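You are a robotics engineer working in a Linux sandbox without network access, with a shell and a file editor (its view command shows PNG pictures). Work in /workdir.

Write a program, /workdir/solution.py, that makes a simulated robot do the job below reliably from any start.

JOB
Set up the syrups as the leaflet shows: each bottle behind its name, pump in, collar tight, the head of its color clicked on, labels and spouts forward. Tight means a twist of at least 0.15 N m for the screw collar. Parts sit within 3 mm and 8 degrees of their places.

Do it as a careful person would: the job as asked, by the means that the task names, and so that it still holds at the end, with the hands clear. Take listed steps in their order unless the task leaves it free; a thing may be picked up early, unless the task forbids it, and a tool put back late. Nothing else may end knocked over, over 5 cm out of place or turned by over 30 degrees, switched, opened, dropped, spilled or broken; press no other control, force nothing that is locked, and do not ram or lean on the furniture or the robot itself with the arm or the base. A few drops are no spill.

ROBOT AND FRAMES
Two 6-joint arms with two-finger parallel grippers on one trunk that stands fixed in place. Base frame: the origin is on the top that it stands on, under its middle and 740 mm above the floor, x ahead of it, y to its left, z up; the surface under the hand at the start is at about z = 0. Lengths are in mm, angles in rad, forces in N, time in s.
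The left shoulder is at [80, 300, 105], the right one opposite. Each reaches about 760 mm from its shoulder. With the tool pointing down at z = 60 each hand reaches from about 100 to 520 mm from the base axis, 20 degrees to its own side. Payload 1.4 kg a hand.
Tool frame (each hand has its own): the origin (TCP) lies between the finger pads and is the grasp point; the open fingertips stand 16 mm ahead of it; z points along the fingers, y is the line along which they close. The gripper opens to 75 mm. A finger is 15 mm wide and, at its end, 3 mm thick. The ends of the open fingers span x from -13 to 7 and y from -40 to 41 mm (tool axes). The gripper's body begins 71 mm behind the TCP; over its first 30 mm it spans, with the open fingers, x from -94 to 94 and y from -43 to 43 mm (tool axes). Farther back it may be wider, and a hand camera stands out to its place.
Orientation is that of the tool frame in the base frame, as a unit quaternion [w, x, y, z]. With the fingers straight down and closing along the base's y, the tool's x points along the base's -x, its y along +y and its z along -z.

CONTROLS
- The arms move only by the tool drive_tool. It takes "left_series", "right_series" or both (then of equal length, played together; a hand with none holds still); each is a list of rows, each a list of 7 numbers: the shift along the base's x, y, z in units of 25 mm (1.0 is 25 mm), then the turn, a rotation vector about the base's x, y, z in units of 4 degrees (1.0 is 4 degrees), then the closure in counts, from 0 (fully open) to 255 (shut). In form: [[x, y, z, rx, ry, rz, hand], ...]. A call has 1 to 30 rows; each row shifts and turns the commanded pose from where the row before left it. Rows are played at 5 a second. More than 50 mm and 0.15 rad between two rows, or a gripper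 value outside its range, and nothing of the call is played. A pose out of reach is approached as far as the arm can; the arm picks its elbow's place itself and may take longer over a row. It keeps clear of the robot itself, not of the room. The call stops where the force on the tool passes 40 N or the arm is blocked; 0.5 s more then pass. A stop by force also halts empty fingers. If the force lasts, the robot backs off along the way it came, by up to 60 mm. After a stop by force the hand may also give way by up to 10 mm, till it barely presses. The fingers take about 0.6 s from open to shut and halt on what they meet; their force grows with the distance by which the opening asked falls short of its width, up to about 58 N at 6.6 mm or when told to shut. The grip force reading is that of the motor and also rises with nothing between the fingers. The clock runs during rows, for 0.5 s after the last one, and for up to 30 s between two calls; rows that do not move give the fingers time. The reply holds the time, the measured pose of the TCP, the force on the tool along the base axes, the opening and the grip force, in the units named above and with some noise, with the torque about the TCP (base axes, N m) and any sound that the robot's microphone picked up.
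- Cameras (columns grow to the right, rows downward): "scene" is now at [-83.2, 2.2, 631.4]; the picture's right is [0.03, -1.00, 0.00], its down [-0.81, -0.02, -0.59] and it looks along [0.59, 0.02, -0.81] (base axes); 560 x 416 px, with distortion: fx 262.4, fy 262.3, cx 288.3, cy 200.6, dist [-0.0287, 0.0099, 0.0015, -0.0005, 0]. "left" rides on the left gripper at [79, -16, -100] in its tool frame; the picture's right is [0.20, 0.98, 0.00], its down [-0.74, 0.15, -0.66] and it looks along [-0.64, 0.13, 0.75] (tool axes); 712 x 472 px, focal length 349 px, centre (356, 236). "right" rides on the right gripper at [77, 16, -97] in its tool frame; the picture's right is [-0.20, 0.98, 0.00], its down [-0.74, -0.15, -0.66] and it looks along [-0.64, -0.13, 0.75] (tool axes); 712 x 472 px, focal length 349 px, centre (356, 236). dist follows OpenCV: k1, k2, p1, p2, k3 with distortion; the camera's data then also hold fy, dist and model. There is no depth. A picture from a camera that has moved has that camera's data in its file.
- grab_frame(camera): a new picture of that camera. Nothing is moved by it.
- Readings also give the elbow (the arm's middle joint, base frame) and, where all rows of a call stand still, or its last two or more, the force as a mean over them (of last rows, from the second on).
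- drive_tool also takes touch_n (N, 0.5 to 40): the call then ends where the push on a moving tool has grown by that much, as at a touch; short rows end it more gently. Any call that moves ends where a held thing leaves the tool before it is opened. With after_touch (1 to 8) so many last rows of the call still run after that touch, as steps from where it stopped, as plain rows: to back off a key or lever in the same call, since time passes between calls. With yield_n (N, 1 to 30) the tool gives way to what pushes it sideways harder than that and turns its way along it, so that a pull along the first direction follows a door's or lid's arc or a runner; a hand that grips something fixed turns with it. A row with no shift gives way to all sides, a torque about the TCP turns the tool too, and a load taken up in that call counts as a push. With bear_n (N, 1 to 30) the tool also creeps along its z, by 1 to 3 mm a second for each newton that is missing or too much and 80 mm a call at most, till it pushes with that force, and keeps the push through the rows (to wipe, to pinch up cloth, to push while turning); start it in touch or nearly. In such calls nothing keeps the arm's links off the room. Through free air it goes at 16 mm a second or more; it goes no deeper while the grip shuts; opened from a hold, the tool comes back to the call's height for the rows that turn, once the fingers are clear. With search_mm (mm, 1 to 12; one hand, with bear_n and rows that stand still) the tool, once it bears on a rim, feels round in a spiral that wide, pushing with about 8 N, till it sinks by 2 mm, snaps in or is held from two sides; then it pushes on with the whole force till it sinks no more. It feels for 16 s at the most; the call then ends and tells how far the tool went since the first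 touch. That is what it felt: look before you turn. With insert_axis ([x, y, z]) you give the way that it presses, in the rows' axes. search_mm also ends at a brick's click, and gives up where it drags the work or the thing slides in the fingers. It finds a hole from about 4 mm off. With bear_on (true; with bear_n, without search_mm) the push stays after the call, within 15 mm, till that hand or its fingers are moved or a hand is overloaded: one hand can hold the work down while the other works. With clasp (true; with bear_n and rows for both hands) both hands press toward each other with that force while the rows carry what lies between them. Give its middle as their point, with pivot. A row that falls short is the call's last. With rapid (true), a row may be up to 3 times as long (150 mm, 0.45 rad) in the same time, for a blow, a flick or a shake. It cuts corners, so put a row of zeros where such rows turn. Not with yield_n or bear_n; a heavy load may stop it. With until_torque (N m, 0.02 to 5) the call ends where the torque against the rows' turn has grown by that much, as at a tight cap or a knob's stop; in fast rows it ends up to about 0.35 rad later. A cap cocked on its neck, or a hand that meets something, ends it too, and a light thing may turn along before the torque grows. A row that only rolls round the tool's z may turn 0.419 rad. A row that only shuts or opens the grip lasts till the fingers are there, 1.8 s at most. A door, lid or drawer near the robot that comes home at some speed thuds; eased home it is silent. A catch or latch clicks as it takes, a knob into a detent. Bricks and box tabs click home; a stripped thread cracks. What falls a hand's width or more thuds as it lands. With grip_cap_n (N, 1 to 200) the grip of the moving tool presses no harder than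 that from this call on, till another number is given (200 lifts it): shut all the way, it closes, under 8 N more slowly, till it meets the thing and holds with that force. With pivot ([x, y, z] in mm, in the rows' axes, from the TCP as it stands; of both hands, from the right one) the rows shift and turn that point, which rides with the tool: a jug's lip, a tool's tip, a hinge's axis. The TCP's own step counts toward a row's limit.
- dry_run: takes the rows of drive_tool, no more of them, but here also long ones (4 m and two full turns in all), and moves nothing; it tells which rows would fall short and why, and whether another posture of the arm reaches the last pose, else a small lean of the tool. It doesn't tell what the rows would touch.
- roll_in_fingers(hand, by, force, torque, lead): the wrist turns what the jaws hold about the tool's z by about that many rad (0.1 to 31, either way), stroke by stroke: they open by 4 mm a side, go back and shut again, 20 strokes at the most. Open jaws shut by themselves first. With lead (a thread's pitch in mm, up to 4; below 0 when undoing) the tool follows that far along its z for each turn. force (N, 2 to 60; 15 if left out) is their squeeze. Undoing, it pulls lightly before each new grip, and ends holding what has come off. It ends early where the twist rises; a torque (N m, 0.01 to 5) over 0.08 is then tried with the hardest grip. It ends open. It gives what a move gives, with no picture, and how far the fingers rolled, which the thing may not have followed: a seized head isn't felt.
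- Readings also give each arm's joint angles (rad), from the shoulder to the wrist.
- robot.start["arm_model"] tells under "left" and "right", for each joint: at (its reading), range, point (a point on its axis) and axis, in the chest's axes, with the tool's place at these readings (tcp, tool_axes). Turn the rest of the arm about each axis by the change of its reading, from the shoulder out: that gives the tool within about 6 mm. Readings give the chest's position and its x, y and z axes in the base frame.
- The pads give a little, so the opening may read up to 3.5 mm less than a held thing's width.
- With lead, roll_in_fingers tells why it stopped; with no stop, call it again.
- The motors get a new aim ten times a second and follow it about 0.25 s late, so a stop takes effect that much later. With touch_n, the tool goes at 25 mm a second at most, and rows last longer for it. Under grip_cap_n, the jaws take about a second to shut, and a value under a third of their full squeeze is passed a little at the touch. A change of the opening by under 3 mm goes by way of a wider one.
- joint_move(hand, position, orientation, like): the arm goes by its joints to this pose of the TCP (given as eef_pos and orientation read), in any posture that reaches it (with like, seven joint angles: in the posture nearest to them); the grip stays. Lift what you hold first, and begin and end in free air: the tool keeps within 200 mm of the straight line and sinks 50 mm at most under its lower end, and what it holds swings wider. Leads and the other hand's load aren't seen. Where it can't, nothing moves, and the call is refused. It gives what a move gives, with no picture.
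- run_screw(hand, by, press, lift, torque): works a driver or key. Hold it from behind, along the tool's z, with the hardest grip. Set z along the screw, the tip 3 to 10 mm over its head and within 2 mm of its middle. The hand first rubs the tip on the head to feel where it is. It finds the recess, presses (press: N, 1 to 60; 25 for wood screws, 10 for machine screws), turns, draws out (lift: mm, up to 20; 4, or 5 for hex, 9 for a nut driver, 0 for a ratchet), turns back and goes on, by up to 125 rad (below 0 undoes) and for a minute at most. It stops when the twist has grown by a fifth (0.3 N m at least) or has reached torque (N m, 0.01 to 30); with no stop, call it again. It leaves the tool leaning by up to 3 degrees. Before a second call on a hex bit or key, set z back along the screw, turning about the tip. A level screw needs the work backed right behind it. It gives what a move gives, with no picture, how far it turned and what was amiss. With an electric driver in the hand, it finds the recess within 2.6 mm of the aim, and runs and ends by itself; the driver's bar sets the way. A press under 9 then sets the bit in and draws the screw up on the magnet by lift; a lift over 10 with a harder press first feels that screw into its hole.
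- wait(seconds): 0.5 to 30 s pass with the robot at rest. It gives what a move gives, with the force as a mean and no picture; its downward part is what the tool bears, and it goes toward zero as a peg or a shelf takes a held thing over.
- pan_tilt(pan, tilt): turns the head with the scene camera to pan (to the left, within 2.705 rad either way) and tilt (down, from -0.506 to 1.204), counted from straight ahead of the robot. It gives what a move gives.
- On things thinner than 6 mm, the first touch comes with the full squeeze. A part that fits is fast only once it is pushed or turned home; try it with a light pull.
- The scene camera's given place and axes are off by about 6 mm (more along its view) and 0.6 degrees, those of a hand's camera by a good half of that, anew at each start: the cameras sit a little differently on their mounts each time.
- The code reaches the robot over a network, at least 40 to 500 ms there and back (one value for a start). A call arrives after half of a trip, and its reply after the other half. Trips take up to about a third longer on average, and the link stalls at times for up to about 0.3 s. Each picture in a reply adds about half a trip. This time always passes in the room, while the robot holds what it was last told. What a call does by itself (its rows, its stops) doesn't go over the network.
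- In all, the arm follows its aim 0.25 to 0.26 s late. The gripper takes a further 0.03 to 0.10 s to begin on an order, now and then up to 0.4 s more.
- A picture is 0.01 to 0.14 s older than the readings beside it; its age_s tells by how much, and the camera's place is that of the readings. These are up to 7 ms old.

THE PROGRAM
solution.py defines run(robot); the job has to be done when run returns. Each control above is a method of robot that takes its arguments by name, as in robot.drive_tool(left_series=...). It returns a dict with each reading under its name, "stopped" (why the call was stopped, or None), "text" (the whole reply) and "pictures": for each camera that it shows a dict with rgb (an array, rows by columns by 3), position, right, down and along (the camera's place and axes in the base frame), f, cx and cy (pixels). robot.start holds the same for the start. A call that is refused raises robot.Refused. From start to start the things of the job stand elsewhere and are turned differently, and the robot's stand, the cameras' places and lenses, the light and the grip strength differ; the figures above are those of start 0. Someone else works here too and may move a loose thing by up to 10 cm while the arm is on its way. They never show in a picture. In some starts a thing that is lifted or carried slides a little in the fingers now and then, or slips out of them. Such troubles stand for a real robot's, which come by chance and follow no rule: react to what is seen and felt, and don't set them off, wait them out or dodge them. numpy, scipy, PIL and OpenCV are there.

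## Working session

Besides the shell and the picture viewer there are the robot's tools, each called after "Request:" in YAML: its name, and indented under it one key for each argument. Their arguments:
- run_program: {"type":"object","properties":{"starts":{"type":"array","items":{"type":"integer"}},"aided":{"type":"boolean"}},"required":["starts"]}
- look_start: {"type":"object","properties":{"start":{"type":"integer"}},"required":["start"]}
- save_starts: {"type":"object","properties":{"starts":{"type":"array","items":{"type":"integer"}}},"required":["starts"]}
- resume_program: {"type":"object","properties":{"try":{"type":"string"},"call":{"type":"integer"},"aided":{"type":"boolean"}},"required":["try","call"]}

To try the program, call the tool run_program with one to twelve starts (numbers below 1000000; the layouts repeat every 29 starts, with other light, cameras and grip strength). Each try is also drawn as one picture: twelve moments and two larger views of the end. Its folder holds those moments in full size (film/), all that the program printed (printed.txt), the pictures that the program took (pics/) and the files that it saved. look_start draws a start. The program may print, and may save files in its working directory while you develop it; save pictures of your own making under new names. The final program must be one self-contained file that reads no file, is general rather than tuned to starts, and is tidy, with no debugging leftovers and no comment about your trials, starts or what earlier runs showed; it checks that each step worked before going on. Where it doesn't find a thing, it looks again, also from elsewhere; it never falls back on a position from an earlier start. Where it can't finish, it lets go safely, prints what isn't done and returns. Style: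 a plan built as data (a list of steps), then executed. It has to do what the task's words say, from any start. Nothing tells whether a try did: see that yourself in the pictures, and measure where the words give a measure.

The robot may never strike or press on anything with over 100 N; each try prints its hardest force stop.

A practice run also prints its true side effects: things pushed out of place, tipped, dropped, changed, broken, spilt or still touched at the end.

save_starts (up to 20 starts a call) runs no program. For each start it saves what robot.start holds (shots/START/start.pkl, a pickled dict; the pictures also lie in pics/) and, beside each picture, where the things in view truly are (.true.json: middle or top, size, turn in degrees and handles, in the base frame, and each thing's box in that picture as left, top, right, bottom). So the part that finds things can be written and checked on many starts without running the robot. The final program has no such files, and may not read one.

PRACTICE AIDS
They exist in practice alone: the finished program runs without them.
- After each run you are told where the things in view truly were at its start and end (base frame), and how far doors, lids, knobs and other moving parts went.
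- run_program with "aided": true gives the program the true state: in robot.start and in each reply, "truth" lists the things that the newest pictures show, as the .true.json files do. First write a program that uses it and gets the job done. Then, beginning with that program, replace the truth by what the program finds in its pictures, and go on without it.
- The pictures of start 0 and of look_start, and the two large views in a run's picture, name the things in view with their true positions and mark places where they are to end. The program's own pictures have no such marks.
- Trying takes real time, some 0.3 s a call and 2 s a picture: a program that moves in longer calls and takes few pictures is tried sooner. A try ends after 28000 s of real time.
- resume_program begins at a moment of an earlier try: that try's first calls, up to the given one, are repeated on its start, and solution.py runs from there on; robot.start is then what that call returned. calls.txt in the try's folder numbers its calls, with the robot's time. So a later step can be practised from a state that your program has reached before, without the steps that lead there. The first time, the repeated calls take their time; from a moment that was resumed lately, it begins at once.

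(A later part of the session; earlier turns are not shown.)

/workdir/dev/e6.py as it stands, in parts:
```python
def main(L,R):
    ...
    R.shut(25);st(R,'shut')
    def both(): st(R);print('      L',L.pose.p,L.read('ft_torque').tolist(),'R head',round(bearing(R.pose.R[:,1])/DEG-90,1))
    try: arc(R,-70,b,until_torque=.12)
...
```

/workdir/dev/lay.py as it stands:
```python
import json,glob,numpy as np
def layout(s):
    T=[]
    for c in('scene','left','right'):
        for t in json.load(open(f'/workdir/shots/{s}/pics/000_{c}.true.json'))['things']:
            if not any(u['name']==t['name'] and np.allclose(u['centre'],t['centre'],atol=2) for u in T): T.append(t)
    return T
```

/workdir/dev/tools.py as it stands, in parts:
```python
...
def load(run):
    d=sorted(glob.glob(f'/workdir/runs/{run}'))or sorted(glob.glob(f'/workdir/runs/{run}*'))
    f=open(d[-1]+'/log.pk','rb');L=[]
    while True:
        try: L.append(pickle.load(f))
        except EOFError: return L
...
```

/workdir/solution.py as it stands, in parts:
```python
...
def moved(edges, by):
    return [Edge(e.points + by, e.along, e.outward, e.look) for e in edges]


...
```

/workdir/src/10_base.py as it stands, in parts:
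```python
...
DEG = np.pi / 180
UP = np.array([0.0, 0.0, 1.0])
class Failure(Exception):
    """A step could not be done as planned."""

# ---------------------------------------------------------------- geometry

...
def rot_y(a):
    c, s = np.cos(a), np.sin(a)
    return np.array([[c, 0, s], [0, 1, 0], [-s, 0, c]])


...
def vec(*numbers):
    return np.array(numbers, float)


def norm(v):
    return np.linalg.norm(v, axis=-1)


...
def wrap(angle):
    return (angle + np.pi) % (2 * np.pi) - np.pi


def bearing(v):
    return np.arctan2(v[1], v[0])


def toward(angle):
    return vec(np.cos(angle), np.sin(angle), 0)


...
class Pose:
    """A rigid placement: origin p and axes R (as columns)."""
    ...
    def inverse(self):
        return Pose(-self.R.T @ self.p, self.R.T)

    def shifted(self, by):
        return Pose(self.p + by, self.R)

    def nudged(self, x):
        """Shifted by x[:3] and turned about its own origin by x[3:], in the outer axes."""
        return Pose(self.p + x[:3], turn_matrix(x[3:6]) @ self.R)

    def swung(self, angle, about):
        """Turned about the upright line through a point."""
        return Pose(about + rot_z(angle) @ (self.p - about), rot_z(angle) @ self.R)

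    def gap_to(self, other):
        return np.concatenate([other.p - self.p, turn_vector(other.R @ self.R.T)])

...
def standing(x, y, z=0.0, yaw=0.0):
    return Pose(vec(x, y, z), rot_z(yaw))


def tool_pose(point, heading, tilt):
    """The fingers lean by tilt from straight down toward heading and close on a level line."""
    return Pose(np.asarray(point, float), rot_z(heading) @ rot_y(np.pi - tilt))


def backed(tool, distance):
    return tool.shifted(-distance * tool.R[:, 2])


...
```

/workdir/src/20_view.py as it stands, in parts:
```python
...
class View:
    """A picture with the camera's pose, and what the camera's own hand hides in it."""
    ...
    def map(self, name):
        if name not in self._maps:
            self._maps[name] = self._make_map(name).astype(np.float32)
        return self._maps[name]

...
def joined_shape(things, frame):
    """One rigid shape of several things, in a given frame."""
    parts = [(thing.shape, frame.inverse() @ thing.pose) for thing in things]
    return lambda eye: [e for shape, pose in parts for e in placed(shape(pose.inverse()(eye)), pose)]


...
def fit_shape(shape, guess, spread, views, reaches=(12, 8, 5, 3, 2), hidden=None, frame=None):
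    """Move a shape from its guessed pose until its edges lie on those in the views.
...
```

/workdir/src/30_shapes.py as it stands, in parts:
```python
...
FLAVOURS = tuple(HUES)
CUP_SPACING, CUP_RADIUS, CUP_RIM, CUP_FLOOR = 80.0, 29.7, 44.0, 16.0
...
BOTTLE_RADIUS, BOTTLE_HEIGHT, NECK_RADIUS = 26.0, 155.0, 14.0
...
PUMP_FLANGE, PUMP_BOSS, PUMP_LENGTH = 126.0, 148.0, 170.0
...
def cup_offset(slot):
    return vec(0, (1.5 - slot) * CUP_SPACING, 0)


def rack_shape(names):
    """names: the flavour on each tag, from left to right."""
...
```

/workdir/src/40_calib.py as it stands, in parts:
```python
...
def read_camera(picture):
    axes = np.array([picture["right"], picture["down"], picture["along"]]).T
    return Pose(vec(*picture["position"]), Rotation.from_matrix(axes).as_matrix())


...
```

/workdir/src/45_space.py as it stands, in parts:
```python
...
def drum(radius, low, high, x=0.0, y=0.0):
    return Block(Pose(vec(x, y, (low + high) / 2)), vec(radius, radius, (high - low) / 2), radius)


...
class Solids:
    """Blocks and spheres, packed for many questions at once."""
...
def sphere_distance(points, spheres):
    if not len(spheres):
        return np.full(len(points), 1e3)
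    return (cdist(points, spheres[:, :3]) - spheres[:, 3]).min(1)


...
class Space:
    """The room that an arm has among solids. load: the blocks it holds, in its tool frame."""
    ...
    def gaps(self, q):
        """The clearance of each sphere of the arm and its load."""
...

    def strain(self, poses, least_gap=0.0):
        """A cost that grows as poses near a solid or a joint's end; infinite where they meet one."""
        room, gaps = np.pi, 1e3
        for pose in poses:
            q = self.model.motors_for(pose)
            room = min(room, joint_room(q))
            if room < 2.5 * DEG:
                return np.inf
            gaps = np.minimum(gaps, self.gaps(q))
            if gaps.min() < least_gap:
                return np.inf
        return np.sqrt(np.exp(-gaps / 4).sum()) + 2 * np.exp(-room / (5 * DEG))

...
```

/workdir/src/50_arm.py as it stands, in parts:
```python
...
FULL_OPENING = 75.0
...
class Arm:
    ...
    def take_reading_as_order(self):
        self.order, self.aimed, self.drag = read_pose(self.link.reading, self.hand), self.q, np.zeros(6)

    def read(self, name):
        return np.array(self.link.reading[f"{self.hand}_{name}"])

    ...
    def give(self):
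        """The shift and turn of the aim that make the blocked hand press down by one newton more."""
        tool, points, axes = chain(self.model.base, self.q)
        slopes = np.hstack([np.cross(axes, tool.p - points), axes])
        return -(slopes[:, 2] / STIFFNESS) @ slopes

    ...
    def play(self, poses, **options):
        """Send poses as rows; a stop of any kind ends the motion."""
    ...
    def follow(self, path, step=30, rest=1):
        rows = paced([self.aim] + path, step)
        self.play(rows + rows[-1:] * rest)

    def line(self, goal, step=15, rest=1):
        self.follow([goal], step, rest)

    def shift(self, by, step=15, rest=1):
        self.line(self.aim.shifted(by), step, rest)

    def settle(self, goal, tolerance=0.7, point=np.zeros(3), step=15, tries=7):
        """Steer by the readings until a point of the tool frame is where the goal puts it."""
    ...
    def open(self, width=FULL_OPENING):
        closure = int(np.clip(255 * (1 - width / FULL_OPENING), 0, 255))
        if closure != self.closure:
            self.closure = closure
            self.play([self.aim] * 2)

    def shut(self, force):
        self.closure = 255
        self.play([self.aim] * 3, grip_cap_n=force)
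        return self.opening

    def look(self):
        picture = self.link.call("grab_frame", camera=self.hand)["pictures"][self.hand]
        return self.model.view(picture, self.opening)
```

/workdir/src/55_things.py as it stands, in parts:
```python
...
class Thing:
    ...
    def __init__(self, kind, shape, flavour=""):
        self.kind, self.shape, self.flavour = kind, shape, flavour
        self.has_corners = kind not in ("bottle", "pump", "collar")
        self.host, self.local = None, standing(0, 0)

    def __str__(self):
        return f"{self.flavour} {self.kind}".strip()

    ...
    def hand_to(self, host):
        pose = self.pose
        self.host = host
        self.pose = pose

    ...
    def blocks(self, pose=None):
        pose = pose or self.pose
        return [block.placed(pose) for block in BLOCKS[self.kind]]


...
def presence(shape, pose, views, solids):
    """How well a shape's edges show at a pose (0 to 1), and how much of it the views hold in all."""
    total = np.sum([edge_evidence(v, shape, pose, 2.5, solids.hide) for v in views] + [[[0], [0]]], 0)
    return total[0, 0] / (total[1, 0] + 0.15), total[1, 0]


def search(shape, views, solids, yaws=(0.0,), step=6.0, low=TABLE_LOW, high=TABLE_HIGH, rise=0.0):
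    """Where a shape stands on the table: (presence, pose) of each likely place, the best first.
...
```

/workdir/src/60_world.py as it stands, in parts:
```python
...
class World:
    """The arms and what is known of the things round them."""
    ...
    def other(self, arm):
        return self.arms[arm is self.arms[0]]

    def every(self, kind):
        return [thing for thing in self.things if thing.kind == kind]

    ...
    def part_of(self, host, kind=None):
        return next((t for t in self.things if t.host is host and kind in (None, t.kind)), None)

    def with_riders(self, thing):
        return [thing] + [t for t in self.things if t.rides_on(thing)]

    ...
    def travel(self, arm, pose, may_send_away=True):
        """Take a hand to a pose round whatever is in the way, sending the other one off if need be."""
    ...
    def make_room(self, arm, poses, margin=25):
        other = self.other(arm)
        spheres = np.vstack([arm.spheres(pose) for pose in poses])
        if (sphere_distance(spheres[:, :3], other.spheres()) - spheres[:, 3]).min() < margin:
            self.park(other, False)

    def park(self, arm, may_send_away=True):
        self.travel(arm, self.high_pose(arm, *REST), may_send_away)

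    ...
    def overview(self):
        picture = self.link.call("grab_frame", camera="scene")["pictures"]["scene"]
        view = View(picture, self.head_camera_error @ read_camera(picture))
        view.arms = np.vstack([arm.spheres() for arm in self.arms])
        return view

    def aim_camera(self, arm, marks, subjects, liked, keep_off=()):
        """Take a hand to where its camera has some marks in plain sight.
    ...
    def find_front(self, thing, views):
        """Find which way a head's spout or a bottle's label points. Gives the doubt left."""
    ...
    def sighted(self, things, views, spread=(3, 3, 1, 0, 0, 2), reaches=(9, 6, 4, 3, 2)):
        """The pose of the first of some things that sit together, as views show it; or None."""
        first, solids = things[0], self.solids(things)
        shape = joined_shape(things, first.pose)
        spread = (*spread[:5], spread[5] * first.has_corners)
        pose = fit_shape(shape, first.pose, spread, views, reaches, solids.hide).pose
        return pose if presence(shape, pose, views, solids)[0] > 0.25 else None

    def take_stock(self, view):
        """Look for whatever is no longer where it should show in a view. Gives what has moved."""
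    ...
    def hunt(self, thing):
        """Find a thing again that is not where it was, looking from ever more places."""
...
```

```bash
cd /workdir; cat > src/70_handling.py <<'E'
# --------------------------------------------------------- choosing grasps

@dataclass(frozen=True)
class Grip:
    height: float       # of the TCP over the thing's foot
    width: float        # what the fingers read when they hold it
    tilts: range        # degrees
    depth: float        # how far the thing sinks into or over its host
    touch: float        # the push (N) at which it counts as having landed
    watched: tuple      # the heights over the table that have to be in sight as it goes in


GRIPS = {"bottle": Grip(143, 26.0, range(12, 72, 7), 28, 3.5, (40, 160)),
         "pump": Grip(143, 12.5, range(42, 80, 6), 126, 2.0, (85, 260)),
         "collar": Grip(19, 34.0, range(-9, 50, 8), 51, 2.5, (110, 245)),
         "head": Grip(22, 24.0, range(-9, 50, 8), 12, 2.5, (165, 250))}
HEADINGS = wrap(np.arange(0, 360, 10) * DEG)
FINGER_GAP, APPROACH, HOVER, OVERSHOOT = 23.0, 55.0, 10.0, 14.0
GRIP_FORCE = 45.0


@dataclass(frozen=True)
class Site:
    """A place for a thing: in a host's frame or, without a host, on the table."""
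    host: Thing
    local: Pose

    @property
    def pose(self):
        return self.host.pose @ self.local if self.host else self.local

    def turned(self, angle):
        return Site(self.host, self.local.swung(angle, self.local.p))

    def rise(self, thing):
        """How high over the site a thing is free to move sideways."""
        return HOVER + (GRIPS[thing.kind].depth if self.host else 12)


def grasp(kind, heading, tilt):
    """A tool pose in a thing's frame that has the thing in the middle of the pads."""
    return tool_pose(GRIPS[kind].height * UP - 3 * np.cos(tilt * DEG) * toward(heading), heading, tilt * DEG)


def visit(tool, rise=0.0):
    """The poses that a hand passes as it comes to a grasp along its fingers and lifts from there."""
    lifts = np.linspace(rise + OVERSHOOT, 0, int(rise / 45) + 2)[:-1] if rise else ()
    return [tool] + [tool.shifted(z * UP) for z in lifts] + [backed(tool, d) for d in (APPROACH, APPROACH / 2)]


def grasp_strains(world, thing, site, lifted=True):
    """How hard it is to take or leave a thing at a site, by arm, tilt and heading."""
    grip = GRIPS[thing.kind]
    solids = world.solids([thing], thing.blocks(site.pose))
    strains = np.full((2, len(grip.tilts), len(HEADINGS)), np.inf)
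    for a, arm in enumerate(world.arms):
        space = Space(arm.model, solids, grip.width + FINGER_GAP)
        for (t, tilt), (h, heading) in itertools.product(enumerate(grip.tilts), enumerate(HEADINGS)):
            across_spout = abs(np.sin(heading)) * (thing.kind == "head")
            if across_spout < 0.7:
                poses = visit(site.pose @ grasp(thing.kind, heading, tilt), lifted * site.rise(thing))
                strains[a, t, h] = space.strain(poses) + abs(tilt - 15) / 100 + 0.3 * across_spout
    return strains


def turn_cost(kind, angle):
    """What it costs to leave a thing turned by an angle from how it should stand."""
    off = abs(wrap(angle))
    return np.where(off < 0.01, 0, {"head": np.inf, "bottle": 0.5 + 0.3 * off}.get(kind, 0))


def best_transfer(kind, takes, leaves):
    """The cost of the best grasp that suits two sites, and its arm, tilt and heading."""
    costs = takes[..., None] + leaves[..., None, :] + turn_cost(kind, HEADINGS - HEADINGS[:, None])
    a, t, h, _ = np.unravel_index(costs.argmin(), costs.shape)
    return costs.min(), a, grasp(kind, HEADINGS[h], GRIPS[kind].tilts[t])


def free_spots(world, thing):
    """Roomy sites on the table, those first that are near the thing and easy to reach."""
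    grid = np.mgrid[130:470:40, -480:481:40, 0:1].reshape(3, -1).T.astype(float)
    solids = world.solids([thing])
    room = np.minimum(solids.distance(grid + (0, 0, 10)), solids.distance(grid + (-25, 0, 10)))
    reach = np.min([abs(norm((grid - arm.model.base)[:, :2]) - 330) for arm in world.arms], 0)
    cost = 0.25 * norm(grid - thing.pose.p) + reach - 2 * np.minimum(room, 70)
    return [Site(None, standing(*grid[k])) for k in np.argsort(cost) if room[k] > 45]


def stopover(world, thing, takes, leaves, suits=lambda site: True):
    """A spot on the table from which a thing can be taken to its site, and the grasp to get it there."""
    options = []
    for spot in itertools.islice(filter(suits, free_spots(world, thing)), 30):
        there = grasp_strains(world, thing, spot)
        cost, a, hold = best_transfer(thing.kind, takes, there)
        cost += best_transfer(thing.kind, there, leaves)[0]
        if cost < np.inf:
            options.append((cost, world.arms[a], hold, spot))
            if len(options) == 3:
                break
    if not options:
        raise Failure(f"no grasp takes the {thing} to its place")
    return min(options, key=lambda option: option[0])[1:]


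def suited_site(world, arm, thing, site, any_yaw=False):
    """The site, turned as is best for the thing as the hand now holds it; or None."""
    options = []
    for angle in HEADINGS:
        turned = site.turned(angle)
        cost = 0.1 * abs(angle) if any_yaw else turn_cost(thing.kind, angle)
        if cost < np.inf:
            space = Space(arm.model, world.solids([thing]), GRIPS[thing.kind].width + FINGER_GAP)
            tool = turned.pose @ thing.local.inverse()
            options.append((cost + space.strain(visit(tool, site.rise(thing)), -2, DEG), turned))
    cost, best = min(options, key=lambda option: option[0])
    return best if cost < np.inf else None


# ------------------------------------------------------- taking and leaving

def holds(arm, thing):
    return abs(arm.opening - GRIPS[thing.kind].width) < 5.5


def confirm(world, thing, views):
    """A thing's pose as some fresh views show it. Fails if anything has been moved."""
    if any([world.take_stock(view) for view in views]):
        raise Failure("things have been moved")
    base = thing.host if thing.host and thing.kind != "bottle" else thing
    group, before = world.with_riders(base), base.pose
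    if presence(joined_shape(group, before), before, views, world.solids(group))[1] < 0.12:
        return thing.pose
    seen = world.sighted(group, views)
    if seen is None or norm(seen.p - before.p) > 10:
        raise Missing(base)
    pose = seen @ before.inverse() @ thing.pose
    base.pose = standing(*seen.p[:2], before.p[2], seen.yaw)
    return pose


def come_near(world, arm, tool, opening, rise=0.0):
    world.make_room(arm, visit(tool, rise))
    arm.open(opening)
    world.travel(arm, backed(tool, APPROACH))


def close_on(world, arm, thing, hold, rise=0.0):
    """Shut the fingers on a thing, looking before each move. Gives its pose in the tool frame."""
    grip = GRIPS[thing.kind]
    come_near(world, arm, thing.pose @ hold, grip.width + FINGER_GAP, rise)
    for tolerance in (1.5, 1.0):
        seen = confirm(world, thing, [world.look(arm)])
        arm.settle(seen @ hold, tolerance, step=12)
    held = arm.pose.inverse() @ seen
    arm.shut(GRIP_FORCE)
    if not holds(arm, thing):
        raise Failure(f"the fingers missed the {thing}")
    return held.shifted(held(grip.height * UP) * (0, -1, 0))


def take(world, arm, thing, hold):
    rise = Site(thing.host, thing.local).rise(thing)
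    thing.local, thing.host = close_on(world, arm, thing, hold, rise), arm
    arm.model.load = 0.3 * (thing.kind == "bottle")
    arm.shift((rise + OVERSHOOT) * UP, 12)


def let_go(arm, width):
    arm.open(width + FINGER_GAP)
    arm.line(backed(arm.aim, APPROACH), 12)


def measure_hold(world, arm, thing, views):
    """Find how the thing now sits in the fingers, where it may have slid or swung."""
    frame = standing(*arm.pose.p, bearing(arm.pose.R[:, 1]) - np.pi / 2)
    solids, inner, fits = world.solids([thing]), frame.inverse() @ thing.pose, []
    long = GRIPS[thing.kind].height > 100
    for slide, swing in itertools.product((0, -6, 5), (0, 3, -3, 7, -7, 12, -12) if long else (0, 10, -10)):
        guess = frame @ Pose(slide * UP, rot_y(swing * DEG)) @ inner
        spread = (2.5, 1.2, 2.5, 0.7, 2.0, 5 * thing.has_corners)
        fit = fit_shape(thing.shape, guess, spread, views, (8, 5, 3, 2), solids.hide, frame)
        fits.append((fit.worth * (1 - 0.005 * abs(slide) - 0.005 * abs(swing)), fit.pose))
    pose = max(fits, key=lambda entry: entry[0])[1]
    if presence(thing.shape, pose, views, solids)[0] > 0.2:
        thing.pose = pose


def measure_site(world, site, views):
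    """The site's pose in the same views as the held thing, so that their errors cancel."""
    parts = [world.part_of(site.host, kind) for kind in ("collar", "pump")]
    group = [part for part in parts + [site.host] if part][:2]
    if site.host.kind != "bottle":
        group = world.with_riders(site.host)
    seen = world.sighted(group, views, (2.5, 2.5, 1.5, 0.2, 0.2, 1), (7, 5, 3, 2))
    if seen is None:
        raise Missing(site.host)
    return standing(*(seen @ group[0].pose.inverse() @ site.pose).p, site.pose.yaw)


def line_up(world, arm, thing, site):
    """Bring the held thing straight over its site by both hands' cameras. Gives the pose to lower it to."""
    goal, rise = site.pose, site.rise(thing)
    for extra in (10, 0, 0, 0):
        arm.settle(goal.shifted((rise + extra) * UP) @ thing.local.inverse(), 1.5 + extra / 4, thing.local.p)
        views = [world.look(each) for each in world.arms]
        if any([world.take_stock(view) for view in views]):
            raise Failure("things have been moved")
        measure_hold(world, arm, thing, views)
        if site.host:
            goal = measure_site(world, site, views)
        if not extra and norm((goal.p - thing.pose.p)[:2]) < 3 and thing.pose.lean < 3 * DEG:
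            break
    arm.settle(goal.shifted(rise * UP) @ thing.local.inverse(), 1.0, thing.local.p)
    return goal


def steer(arm, tool, step):
    """Make one step, and take back part of any drift off the tool pose's upright line."""
    arm.play([arm.aim.nudged(step + arm.pose.gap_to(tool) * (0.6, 0.6, 0, 0.5, 0.5, 0.5))])


def lower(arm, thing, goal):
    """Lower the held thing until it lands. Gives how high over the goal that was."""
    tool, lags, shaken = goal @ thing.local.inverse(), [], 0
    while True:
        height = thing.pose.p[2] - goal.p[2]
        lags.append(arm.pose.p[2] - arm.aim.p[2])
        pressed = lags[-1] - np.percentile(lags, 35)
        if height < -8 or len(lags) > 70:
            return height
        if pressed < max(3.5, -GRIPS[thing.kind].touch * arm.give()[2]):
            steer(arm, tool, vec(0, 0, -7 if 58 < height < 118 else -3.5 if height > 5 else -2, 0, 0, 0))
        elif height < 3 + 4 * (thing.kind == "head") or shaken == 2:
            return height
        else:
            shaken += 1
            aim = arm.aim
            arm.play([aim.shifted(2 * shaken * toward(a)) for a in np.arange(9) * np.pi / 4] + [aim] * 2)


def press_home(arm, thing, goal, snaps):
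    """Press ever harder, straight down, until one more snap has been heard."""
    tool = goal @ thing.local.inverse()
    for _ in range(14):
        if arm.link.snaps > snaps:
            break
        steer(arm, tool, 1.5 * arm.give())
    return arm.link.snaps > snaps


def column_marks(point, low, high, radius=16):
    return np.array([point * (1, 1, 0) + z * UP + radius * toward(a)
                     for z in np.linspace(low, high, 6) for a in np.arange(4) * np.pi / 2])


def put(world, arm, thing, site):
    """Take the held thing to a site, set it there under the other hand's eye, and let go."""
    grip, rise, helper = GRIPS[thing.kind], site.rise(thing), world.other(arm)
    tool = site.pose @ thing.local.inverse()
    in_rack = site.host and site.host.kind != "stand"
    top = site.pose.p[2] + rise
    marks = column_marks(site.pose.p, *(grip.watched if in_rack else (top - 20, top + 0.7 * grip.height)))
    sideways = [bearing(side * tool.R[:, 1]) for side in (1, -1)]
    subjects = [thing] + (world.with_riders(site.host) if in_rack and thing.kind != "bottle" else [site.host])
    swept = np.vstack([arm.spheres(pose) for pose in visit(tool, rise)])
    if not world.aim_camera(helper, marks, subjects, sideways, swept):
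        world.park(helper, False)
    if world.take_stock(world.look(helper)):
        raise Failure("things have been moved")
    post = helper.aimed
    world.travel(arm, tool.shifted((rise + OVERSHOOT) * UP))
    if helper.aimed is not post:
        world.aim_camera(helper, marks, subjects, sideways, swept)
    for _ in range(3):
        goal, snaps = line_up(world, arm, thing, site), arm.link.snaps
        height = lower(arm, thing, goal)
        clicks_on = in_rack and thing.kind == "head"
        seated = height < 8.5 and press_home(arm, thing, goal, snaps) if clicks_on else -7 < height < 4
        if seated:
            break
        arm.line(arm.pose, 4)
        arm.line(goal.shifted(rise * UP) @ thing.local.inverse(), 8)
    else:
        raise Failure(f"the {thing} did not go into its place")
    arm.line(arm.pose.shifted(-UP), 4)
    thing.hand_to(site.host)
    thing.pose, arm.model.load = standing(*site.pose.p, thing.pose.yaw), 0.0
    let_go(arm, grip.width)


def set_aside(world, arm):
    """Leave what a hand holds in a safe place: a pump in the stand, anything else on the table."""
    thing = world.part_of(arm)
    sites = free_spots(world, thing)
    if thing.kind == "pump":
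        stand = world.the("stand")
        sites = [Site(stand, hole) for hole in map(hole_pose, range(4))
                 if all(norm(pump.pose.p - stand.pose(hole.p)) > 20 for pump in world.every("pump"))]
    for site in sites:
        site = suited_site(world, arm, thing, site, any_yaw=True)
        if site:
            return put(world, arm, thing, site)
    raise Failure(f"there is no place to leave the {thing}")


def bring(world, things, site):
    """Bring the handiest of some like things to a site, by way of the table if one grasp won't do."""
    for _ in range(3):
        for arm in world.arms:
            held = world.part_of(arm)
            suited = held in things and suited_site(world, arm, held, site)
            if suited:
                put(world, arm, held, suited)
                return held
            if held:
                set_aside(world, arm)
        world.take_stock(world.overview())
        leaves = grasp_strains(world, things[0], site)
        options = []
        for thing in things:
            takes = grasp_strains(world, thing, Site(thing.host, thing.local))
            options.append((*best_transfer(thing.kind, takes, leaves), thing, takes))
        cost, a, hold, thing, takes = min(options, key=lambda option: (option[0], option[4].min()))
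        if cost < np.inf:
            take(world, world.arms[a], thing, hold)
        elif thing.kind == "pump" or takes.min() + leaves.min() == np.inf:
            break
        else:
            arm, hold, spot = stopover(world, thing, takes, leaves)
            take(world, arm, thing, hold)
            put(world, arm, thing, suited_site(world, arm, thing, spot) or spot)
    raise Failure(f"no hand can bring the {things[0]} to its place")


# ----------------------------------------------------------------- turning

THREAD_PITCH, THREAD_TURNS = 3.0, 2.0
TWIST_GRIP, TIGHT_TWIST = 35.0, 0.28
HOLD_OPENING = 68.0


def best_sweep(strains, steps, worth):
    """In strains by (..., heading): the cheapest run of headings, each step of it being worth something.

    Gives its cost, the index of its first heading, and its signed number of steps."""
    worst, best = strains, (np.inf, None, 0)
    for count in range(1, abs(steps) + 1):
        signed = count * np.sign(steps)
        worst = np.maximum(worst, np.roll(strains, -signed, -1))
        if worst.min() - worth * count < best[0]:
            best = worst.min() - worth * count, np.unravel_index(worst.argmin(), worst.shape), signed
    return best


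def swing(arm, goal, axis, step=12):
    """Turn the hand about an upright line to a goal."""
    aim = arm.aim
    angle = wrap(bearing(goal.R[:, 1]) - bearing(aim.R[:, 1]))
    rest = aim.gap_to(goal.swung(-angle, axis))
    arm.follow([aim.nudged(t * rest).swung(t * angle, axis) for t in np.linspace(0, 1, 21)[1:]], step)


def turn(world, thing, angle):
    """Turn a thing where it stands, as far toward an angle as one grasp allows. Gives how far."""
    strains = grasp_strains(world, thing, Site(thing.host, thing.local), lifted=False)
    steps = int(np.sign(angle) * min(np.ceil(abs(angle) / (10 * DEG)), 14))
    cost, index, steps = best_sweep(strains, steps, 0.25)
    if cost == np.inf:
        raise Failure(f"no hand can turn the {thing}")
    arm, grip = world.arms[index[0]], GRIPS[thing.kind]
    close_on(world, arm, thing, grasp(thing.kind, HEADINGS[index[2]], grip.tilts[index[1]]))
    start, axis = arm.pose, thing.pose.p
    angle = np.clip(angle, -abs(steps) * 10 * DEG, abs(steps) * 10 * DEG)
    world.make_room(arm, [pose for t in (0.3, 0.6, 1) for pose in visit(start.swung(t * angle, axis))], 15)
    swing(arm, arm.aim.swung(angle, axis), axis)
    arm.settle(start.swung(angle, axis), 2.0, tries=2)
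    let_go(arm, grip.width)
    return angle


def plan_twist(world, bottle, collar, without=()):
    """How one hand can hold a bottle while the other turns its collar.

    Gives the turning arm, its first grasp, the angle of a stroke, and the other hand's pose; or None."""
    grip, solids, front = GRIPS["collar"], world.solids(without), bottle.host.pose.yaw
    strains = grasp_strains(world, collar, Site(bottle, collar.local), lifted=False)
    best, least = None, np.inf
    for a, arm in enumerate(world.arms):
        holder = world.other(arm)
        space = Space(holder.model, solids, HOLD_OPENING)
        bodies = {(t, h): arm.spheres(collar.pose @ grasp("collar", HEADINGS[h], grip.tilts[t]), 50)
                  for t, h in np.argwhere(strains[a] < np.inf)}
        for heading, tilt, height in itertools.product(range(-80, 81, 8), (62, 70, 78, 84, 90), (60, 80, 100)):
            hold = tool_pose(bottle.pose(height * UP), front + heading * DEG, tilt * DEG)
            strain = space.strain(visit(hold))
            if strain == np.inf:
                continue
            spheres, beside = holder.spheres(hold, 56), strains[a].copy()
            for index, body in bodies.items():
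                gap = (sphere_distance(body[:, :3] - 4 * UP, spheres) - body[:, 3]).min()
                beside[index] += 2 * np.exp(-gap / 6) if gap > 3 else np.inf
            cost, index, steps = best_sweep(beside, -12, 0.2)
            if steps <= -3 and cost + strain < least:
                first = collar.pose @ grasp("collar", HEADINGS[index[1]], grip.tilts[index[0]])
                best, least = (arm, first, steps * 10 * DEG, hold), cost + strain
    return best


def screw_down(arm, collar, first, stroke):
    """Turn a collar stroke by stroke until it takes a firm twist twice running."""
    axis, turned, twists = collar.pose.p, 0.0, []

    def twist_to(angle):
        sunk = THREAD_PITCH * min(turned / (2 * np.pi), THREAD_TURNS)
        swing(arm, first.swung(angle, axis).shifted(offset - sunk * UP), axis)
        twists.append(arm.read("ft_torque")[2])
        return twists[-1] - np.clip(np.median(twists), 0.05, 0.25) > TIGHT_TWIST

    while turned < 2 * np.pi * (THREAD_TURNS + 1.5):
        start = first.shifted(-THREAD_PITCH * min(turned / (2 * np.pi), THREAD_TURNS) * UP)
        swing(arm, start, axis)
        arm.settle(start, 1.2, tries=3)
        offset = (arm.aim.p - arm.pose.p) / 2 - UP
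        arm.shut(TWIST_GRIP)
        if not holds(arm, collar):
            raise Failure("the fingers missed the collar")
        angles = np.linspace(0, stroke + 5 * DEG, int(np.ceil(-stroke / (22 * DEG))) + 1)
        for angle in angles[1:]:
            turned -= angles[1]
            if twist_to(angle) and twist_to(angle - 5 * DEG):
                return
        arm.open(50)
    raise Failure("the collar turns without getting tight")


E
cat > src/80_job.py <<'E'
# ----------------------------------------------------------------- the job

PUMP_SEAT = BOTTLE_HEIGHT - PUMP_FLANGE     # the heights of the parts' feet over the bottle's
COLLAR_LOOSE, COLLAR_TIGHT, HEAD_SEAT = 148.0, 142.0, 187.0
FACING_LIMIT = 3.5 * DEG
TRIES = 5


def racked(world, flavour, *parts):
    """The bottle of a flavour, provided that it stands in its cup and has the parts named."""
    bottle = world.the("bottle", flavour)
    if bottle.host is not world.the("rack"):
        raise Failure(f"the {bottle} is not in its cup")
    for kind in parts:
        if not world.part_of(bottle, kind):
            raise Failure(f"the {bottle} has no {kind}")
    return bottle


def look_over(world, bottle, low, high, angle):
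    """Both hands' views of a bottle between two heights, from either side of the front."""
    views, front = [], bottle.host.pose.yaw
    marks = column_marks(bottle.pose.p, low, high, BOTTLE_RADIUS)
    for arm in world.arms:
        if world.aim_camera(arm, marks, world.with_riders(bottle), [front - arm.side * angle * DEG]):
            views.append(world.look(arm))
    confirm(world, bottle, views)
    return views


def height_over_seat(world, part, views):
    """How much higher on its bottle a part shows than it should."""
    bottle = part.host
    seen = world.sighted([part], views, (2, 2, 4, 0, 0, 4))
    if seen is None:
        raise Missing(part)
    below = world.part_of(bottle, "collar") if part.kind == "head" else bottle
    base = world.sighted([below], views, (2, 2, 1.5, 0, 0, 0)) or below.pose
    return (seen.p - part.pose.p)[2] - (base.p - below.pose.p)[2]


def add_part(world, bottle, kind, seat, flavour=""):
    if not world.part_of(bottle, kind):
        loose = [thing for thing in world.every(kind)
                 if thing.flavour == flavour and thing.host not in world.every("bottle")]
        if not loose:
            raise Failure(f"no {kind} was found for the {bottle}")
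        bring(world, loose, Site(bottle, standing(0, 0, seat, -bottle.local.yaw)))
        height_over_seat(world, world.part_of(bottle, kind), [world.look(arm) for arm in world.arms])


def stand_bottle(world, flavour):
    bottle, rack = world.the("bottle", flavour), world.the("rack")
    if bottle.host is not rack:
        bring(world, [bottle], Site(rack, Pose(cup_offset(rack.names.index(flavour)) + CUP_FLOOR * UP)))
    confirm(world, bottle, [world.look(arm) for arm in world.arms])


def face_label(world, flavour):
    bottle = racked(world, flavour)
    for _ in range(6):
        doubt = world.find_front(bottle, look_over(world, bottle, 60, 110, 40))
        if abs(bottle.local.yaw) < FACING_LIMIT and doubt < 12 * DEG:
            return
        turned = turn(world, world.part_of(bottle, "collar") or bottle, -bottle.local.yaw or DEG)
        bottle.pose = bottle.pose.swung(turned, bottle.pose.p)
    raise Failure("the label does not come to face forward")


def insert_pump(world, flavour):
    add_part(world, racked(world, flavour), "pump", PUMP_SEAT)


def slip_on_collar(world, flavour):
    add_part(world, racked(world, flavour, "pump"), "collar", COLLAR_LOOSE)


def clear_the_front(world, bottle, collar):
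    """Move a small part away that keeps a hand from holding the bottle."""
    loose = [thing for thing in world.things if thing.host is None and thing.kind in ("head", "collar")]
    plan = plan_twist(world, bottle, collar, loose)
    if plan is None:
        raise Failure(f"the hands cannot both get at the {bottle}")
    swept = np.vstack([world.other(plan[0]).spheres(pose) for pose in visit(plan[3])])

    def distance(place):
        return sphere_distance(place.pose([(0, 0, 15), (-30, 0, 15)]), swept).min()

    thing = min(loose, key=distance)
    takes = grasp_strains(world, thing, Site(None, thing.pose))
    arm, hold, spot = stopover(world, thing, takes, np.zeros(takes.shape), lambda site: distance(site) > 110)
    take(world, arm, thing, hold)
    put(world, arm, thing, suited_site(world, arm, thing, spot, any_yaw=True) or spot)


def tighten_collar(world, flavour):
    bottle = racked(world, flavour, "collar")
    collar = world.part_of(bottle, "collar")
    world.take_stock(world.overview())
    for _ in range(3):
        plan = plan_twist(world, bottle, collar)
        if plan:
            break
        clear_the_front(world, bottle, collar)
    else:
        raise Failure(f"there is no room to hold the {bottle}")
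    arm, first, stroke, hold = plan
    holder, planned = world.other(arm), bottle.pose.p
    come_near(world, holder, hold, HOLD_OPENING)
    arm.open(54)
    world.travel(arm, backed(first, APPROACH), False)
    off = confirm(world, bottle, [world.look(each) for each in world.arms]).p - planned
    holder.settle(hold.shifted(off), 1.0, step=10)
    if abs(holder.shut(GRIP_FORCE) - 2 * BOTTLE_RADIUS) > 6:
        raise Failure(f"the fingers missed the {bottle}")
    first = first.shifted(off + 2 * UP)
    arm.line(first, 12)
    screw_down(arm, collar, first, stroke)
    arm.open(50)
    holder.open(HOLD_OPENING)
    for each in (holder, arm):
        each.line(backed(each.aim, APPROACH), 12)
    collar.local = standing(0, 0, COLLAR_TIGHT)
    if height_over_seat(world, collar, [world.look(each) for each in world.arms]) > 3:
        raise Failure("the collar stopped short of its seat")
    bottle.sealed = True


def click_on_head(world, flavour):
    bottle = racked(world, flavour, "collar")
    if not bottle.sealed:
        raise Failure(f"the collar of the {bottle} is not tight")
    add_part(world, bottle, "head", HEAD_SEAT, flavour)


def face_spout(world, flavour):
    """Turn the head to the front; the bottle may turn along, so its label is checked each time."""
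    bottle = racked(world, flavour, "head")
    head = world.part_of(bottle, "head")
    for _ in range(4):
        face_label(world, flavour)
        views = look_over(world, bottle, 165, 235, 35)
        world.find_front(head, views)
        if height_over_seat(world, head, views) > 2.5:
            raise Failure(f"the {head} sits too high")
        off = wrap(head.pose.yaw - bottle.host.pose.yaw)
        if abs(off) < 1.4 * FACING_LIMIT:
            return
        head.pose = head.pose.swung(turn(world, head, -off), head.pose.p)
    raise Failure("the spout does not come to face forward")


@dataclass
class Step:
    stage: int          # the steps of one stage may be taken in any order
    text: str
    action: callable
    flavour: str
    tries: int = 0


STAGES = (("stand the {} bottle behind its name", stand_bottle),
          ("turn the {} label forward", face_label),
          ("put a pump into the {} bottle", insert_pump),
          ("slip a collar over the {} pump", slip_on_collar),
          ("screw the {} collar tight", tighten_collar),
          ("bring the {} label back to the front", face_label),
          ("click the {} head on", click_on_head),
          ("see that the {} spout and label face forward", face_spout))


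def make_plan():
    return [Step(stage, text.format(flavour), action, flavour)
            for stage, (text, action) in enumerate(STAGES) for flavour in reversed(FLAVOURS)]


def recover(world, trouble):
    """After a failed step: open the empty hands, draw them back, and find what has gone missing."""
    missing = [trouble.thing] if isinstance(trouble, Missing) else []
    for arm in world.arms:
        held = world.part_of(arm)
        if held and arm.opening > 4:
            continue
        if held:
            held.hand_to(None)
            missing.append(held)
        arm.model.load = 0.0
        if arm.closure == 255:
            arm.open(min(arm.opening + 18, FULL_OPENING))
        arm.take_reading_as_order()
        space, away = world.space(arm), backed(arm.pose, APPROACH)
        if space.gaps(arm.q).min() < 12 and space.strain([away], 0, 0) < np.inf:
            arm.line(away, 12)
    for thing in missing:
        world.hunt(thing)


def attempt(action, *arguments):
    """Gives the failure that an action ended in, or None."""
    try:
        action(*arguments)
    except Failure as failure:
        return failure
    return None


def execute(world, plan):
    """Take the steps in turn, a failed one again later in its stage. Gives those left undone."""
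    undone = []
    while plan:
        step = plan.pop(0)
        step.tries += 1
        trouble = attempt(step.action, world, step.flavour)
        if trouble is None:
            print(f"Done: {step.text}.")
            continue
        print(f"Could not {step.text}: {trouble}.")
        mishap = attempt(recover, world, trouble)
        if mishap:
            print(f"Could not recover: {mishap}.")
        if step.tries == TRIES:
            undone.append(step)
        else:
            holding = any(world.part_of(arm) for arm in world.arms)
            plan.insert(0 if holding else sum(later.stage == step.stage for later in plan), step)
    return undone


def run(robot):
    world, plan = World(robot), make_plan()
    trouble = attempt(world.survey)
    if trouble:
        print(f"Could not survey the table: {trouble}.")
    undone = plan if trouble else execute(world, plan)
    for arm in world.arms:
        if world.part_of(arm):
            attempt(set_aside, world, arm)
        attempt(world.park, arm)
    for step in undone:
        print(f"Not done: {step.text}.")
    if not undone:
        print("All four syrups are set up.")
E
python3 - <<'E'
s=open('src/10_base.py').read()
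s=s.replace('''# ---------------------------------------------------------------- geometry''','''class Missing(Failure):
    """A thing does not show where it should be."""

    def __init__(self, thing):
        super().__init__(f"the {thing} is not where it should be")
        self.thing = thing


# ---------------------------------------------------------------- geometry''')
open('src/10_base.py','w').write(s)
s=open('src/45_space.py').read()
s=s.replace("least_gap=0.0):","least_gap=0.0, least_room=3.5 * DEG):").replace("if room < 2.5 * DEG:","if room < least_room:")
open('src/45_space.py','w').write(s)
s=open('src/55_things.py').read()
s=s.replace('''        self.host, self.local = None, standing(0, 0)
''','''        self.host, self.local = None, standing(0, 0)
        self.names = ()         # of a rack: the flavours on its tags
        self.sealed = False     # of a bottle: whether its collar is tight
''')
open('src/55_things.py','w').write(s)
E
cat > tmp/mk.py <<'E'
exec(open('/workdir/dev/tools.py').read());exec(open('dev/lay.py').read())
out={}
for s in range(int(sys.argv[1]),29,2):
    st=pickle.load(open(f'shots/{s}/start.pkl','rb'));p=st['pictures']['scene'];v=View(p,read_camera(p))
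    so=Solids([drum(50,0,80)])
    r=search(rack_shape(FLAVOURS),[v],so,[0,.01],10,vec(220,-170),vec(420,170),4)[0]
    l=search(leaflet_shape,[v],so,[0,.02],12,vec(400,-170),vec(600,200),4)[0]
    out[s]=(r[1].p,r[1].yaw,l[1].p,l[1].yaw);print(s,'%.2f'%r[0],r[1].p.round(),round(r[1].yaw/DEG),'%.2f'%l[0],(l[1].p-r[1].p).round(),round(l[1].yaw/DEG))
pickle.dump(out,open(f'tmp/rk{sys.argv[1]}.pkl','wb'))
E
python3 tmp/mk.py 0 & python3 tmp/mk.py 1; wait
```

```text
0 0.66 [337.  10.  -0.] 0 0.80 [166.  29.   2.] 0
2 0.64 [334.  62.   8.] 0 0.82 [163.  -4.  -1.] -2
4 0.75 [281.  58.  -3.] 0 0.79 [163.  30.   1.] 0
6 0.73 [278. -47.   0.] 0 0.80 [164.  30.   0.] 0
8 0.65 [381. -45.   5.] 0 0.78 [171.  27.  -1.] 0
10 0.70 [385. -44.   1.] -1 0.80 [165.  33.  -0.] 0
12 0.75 [286.  17.  -2.] 0 0.72 [161.  59.   2.] 0
14 0.68 [392. -43.  -2.] 0 0.84 [164.  30.   1.] 0
16 0.66 [ 369. -143.   -8.] 0 0.80 [153.  28.   2.] 1
18 0.73 [384. -36.  -3.] 0 0.86 [143.  33.   1.] 1
20 0.76 [282. -42.  -9.] 0 0.82 [153.  41.   2.] -1
22 0.63 [393.  13.  -4.] -1 0.84 [147.  33.   4.] -4
24 0.64 [337. -42.  -0.] -1 0.87 [165.  70.   2.] -1
26 0.68 [385. -43.   2.] 0 0.83 [157.   2.   1.] -1
28 0.64 [382.   6.  -3.] 0 0.86 [152.  26.   2.] 1
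1 0.67 [384. -46.   1.] 0 0.79 [162.  29.   4.] 1
3 0.65 [371. -94.  -3.] 0 0.83 [161.  29.   1.] 0
5 0.64 [331. -47.   3.] 0 0.87 [164.  11.  -1.] 2
7 0.71 [375. -76.   4.] 0 0.83 [167.  34.  -0.] 0
9 0.66 [ 376. -145.    4.] 0 0.78 [171.  35.  -3.] 1
11 0.67 [ 280. -150.   -5.] 0 0.77 [161.  31.  -4.] 1
13 0.63 [376.  66.  -3.] 1 0.77 [168.  32.  -4.] 1
15 0.70 [387. -44.  -2.] 0 0.84 [165.  30.   2.] 1
17 0.64 [326. -86.  -7.] 0 0.84 [159.  31.   1.] 0
19 0.67 [330. -38.  -2.] 0 0.86 [152.  30.   2.] -3
21 0.63 [394. -31.   7.] 1 0.75 [169.  32.   3.] 1
23 0.71 [332. -36.  -1.] 1 0.81 [168.  39.   1.] 1
25 0.71 [375.  56.  -0.] 0 0.73 [117.   1.   0.] 1
27 0.71 [375. -46.   4.] 0 0.79 [163.   9.  -2.] 1
```

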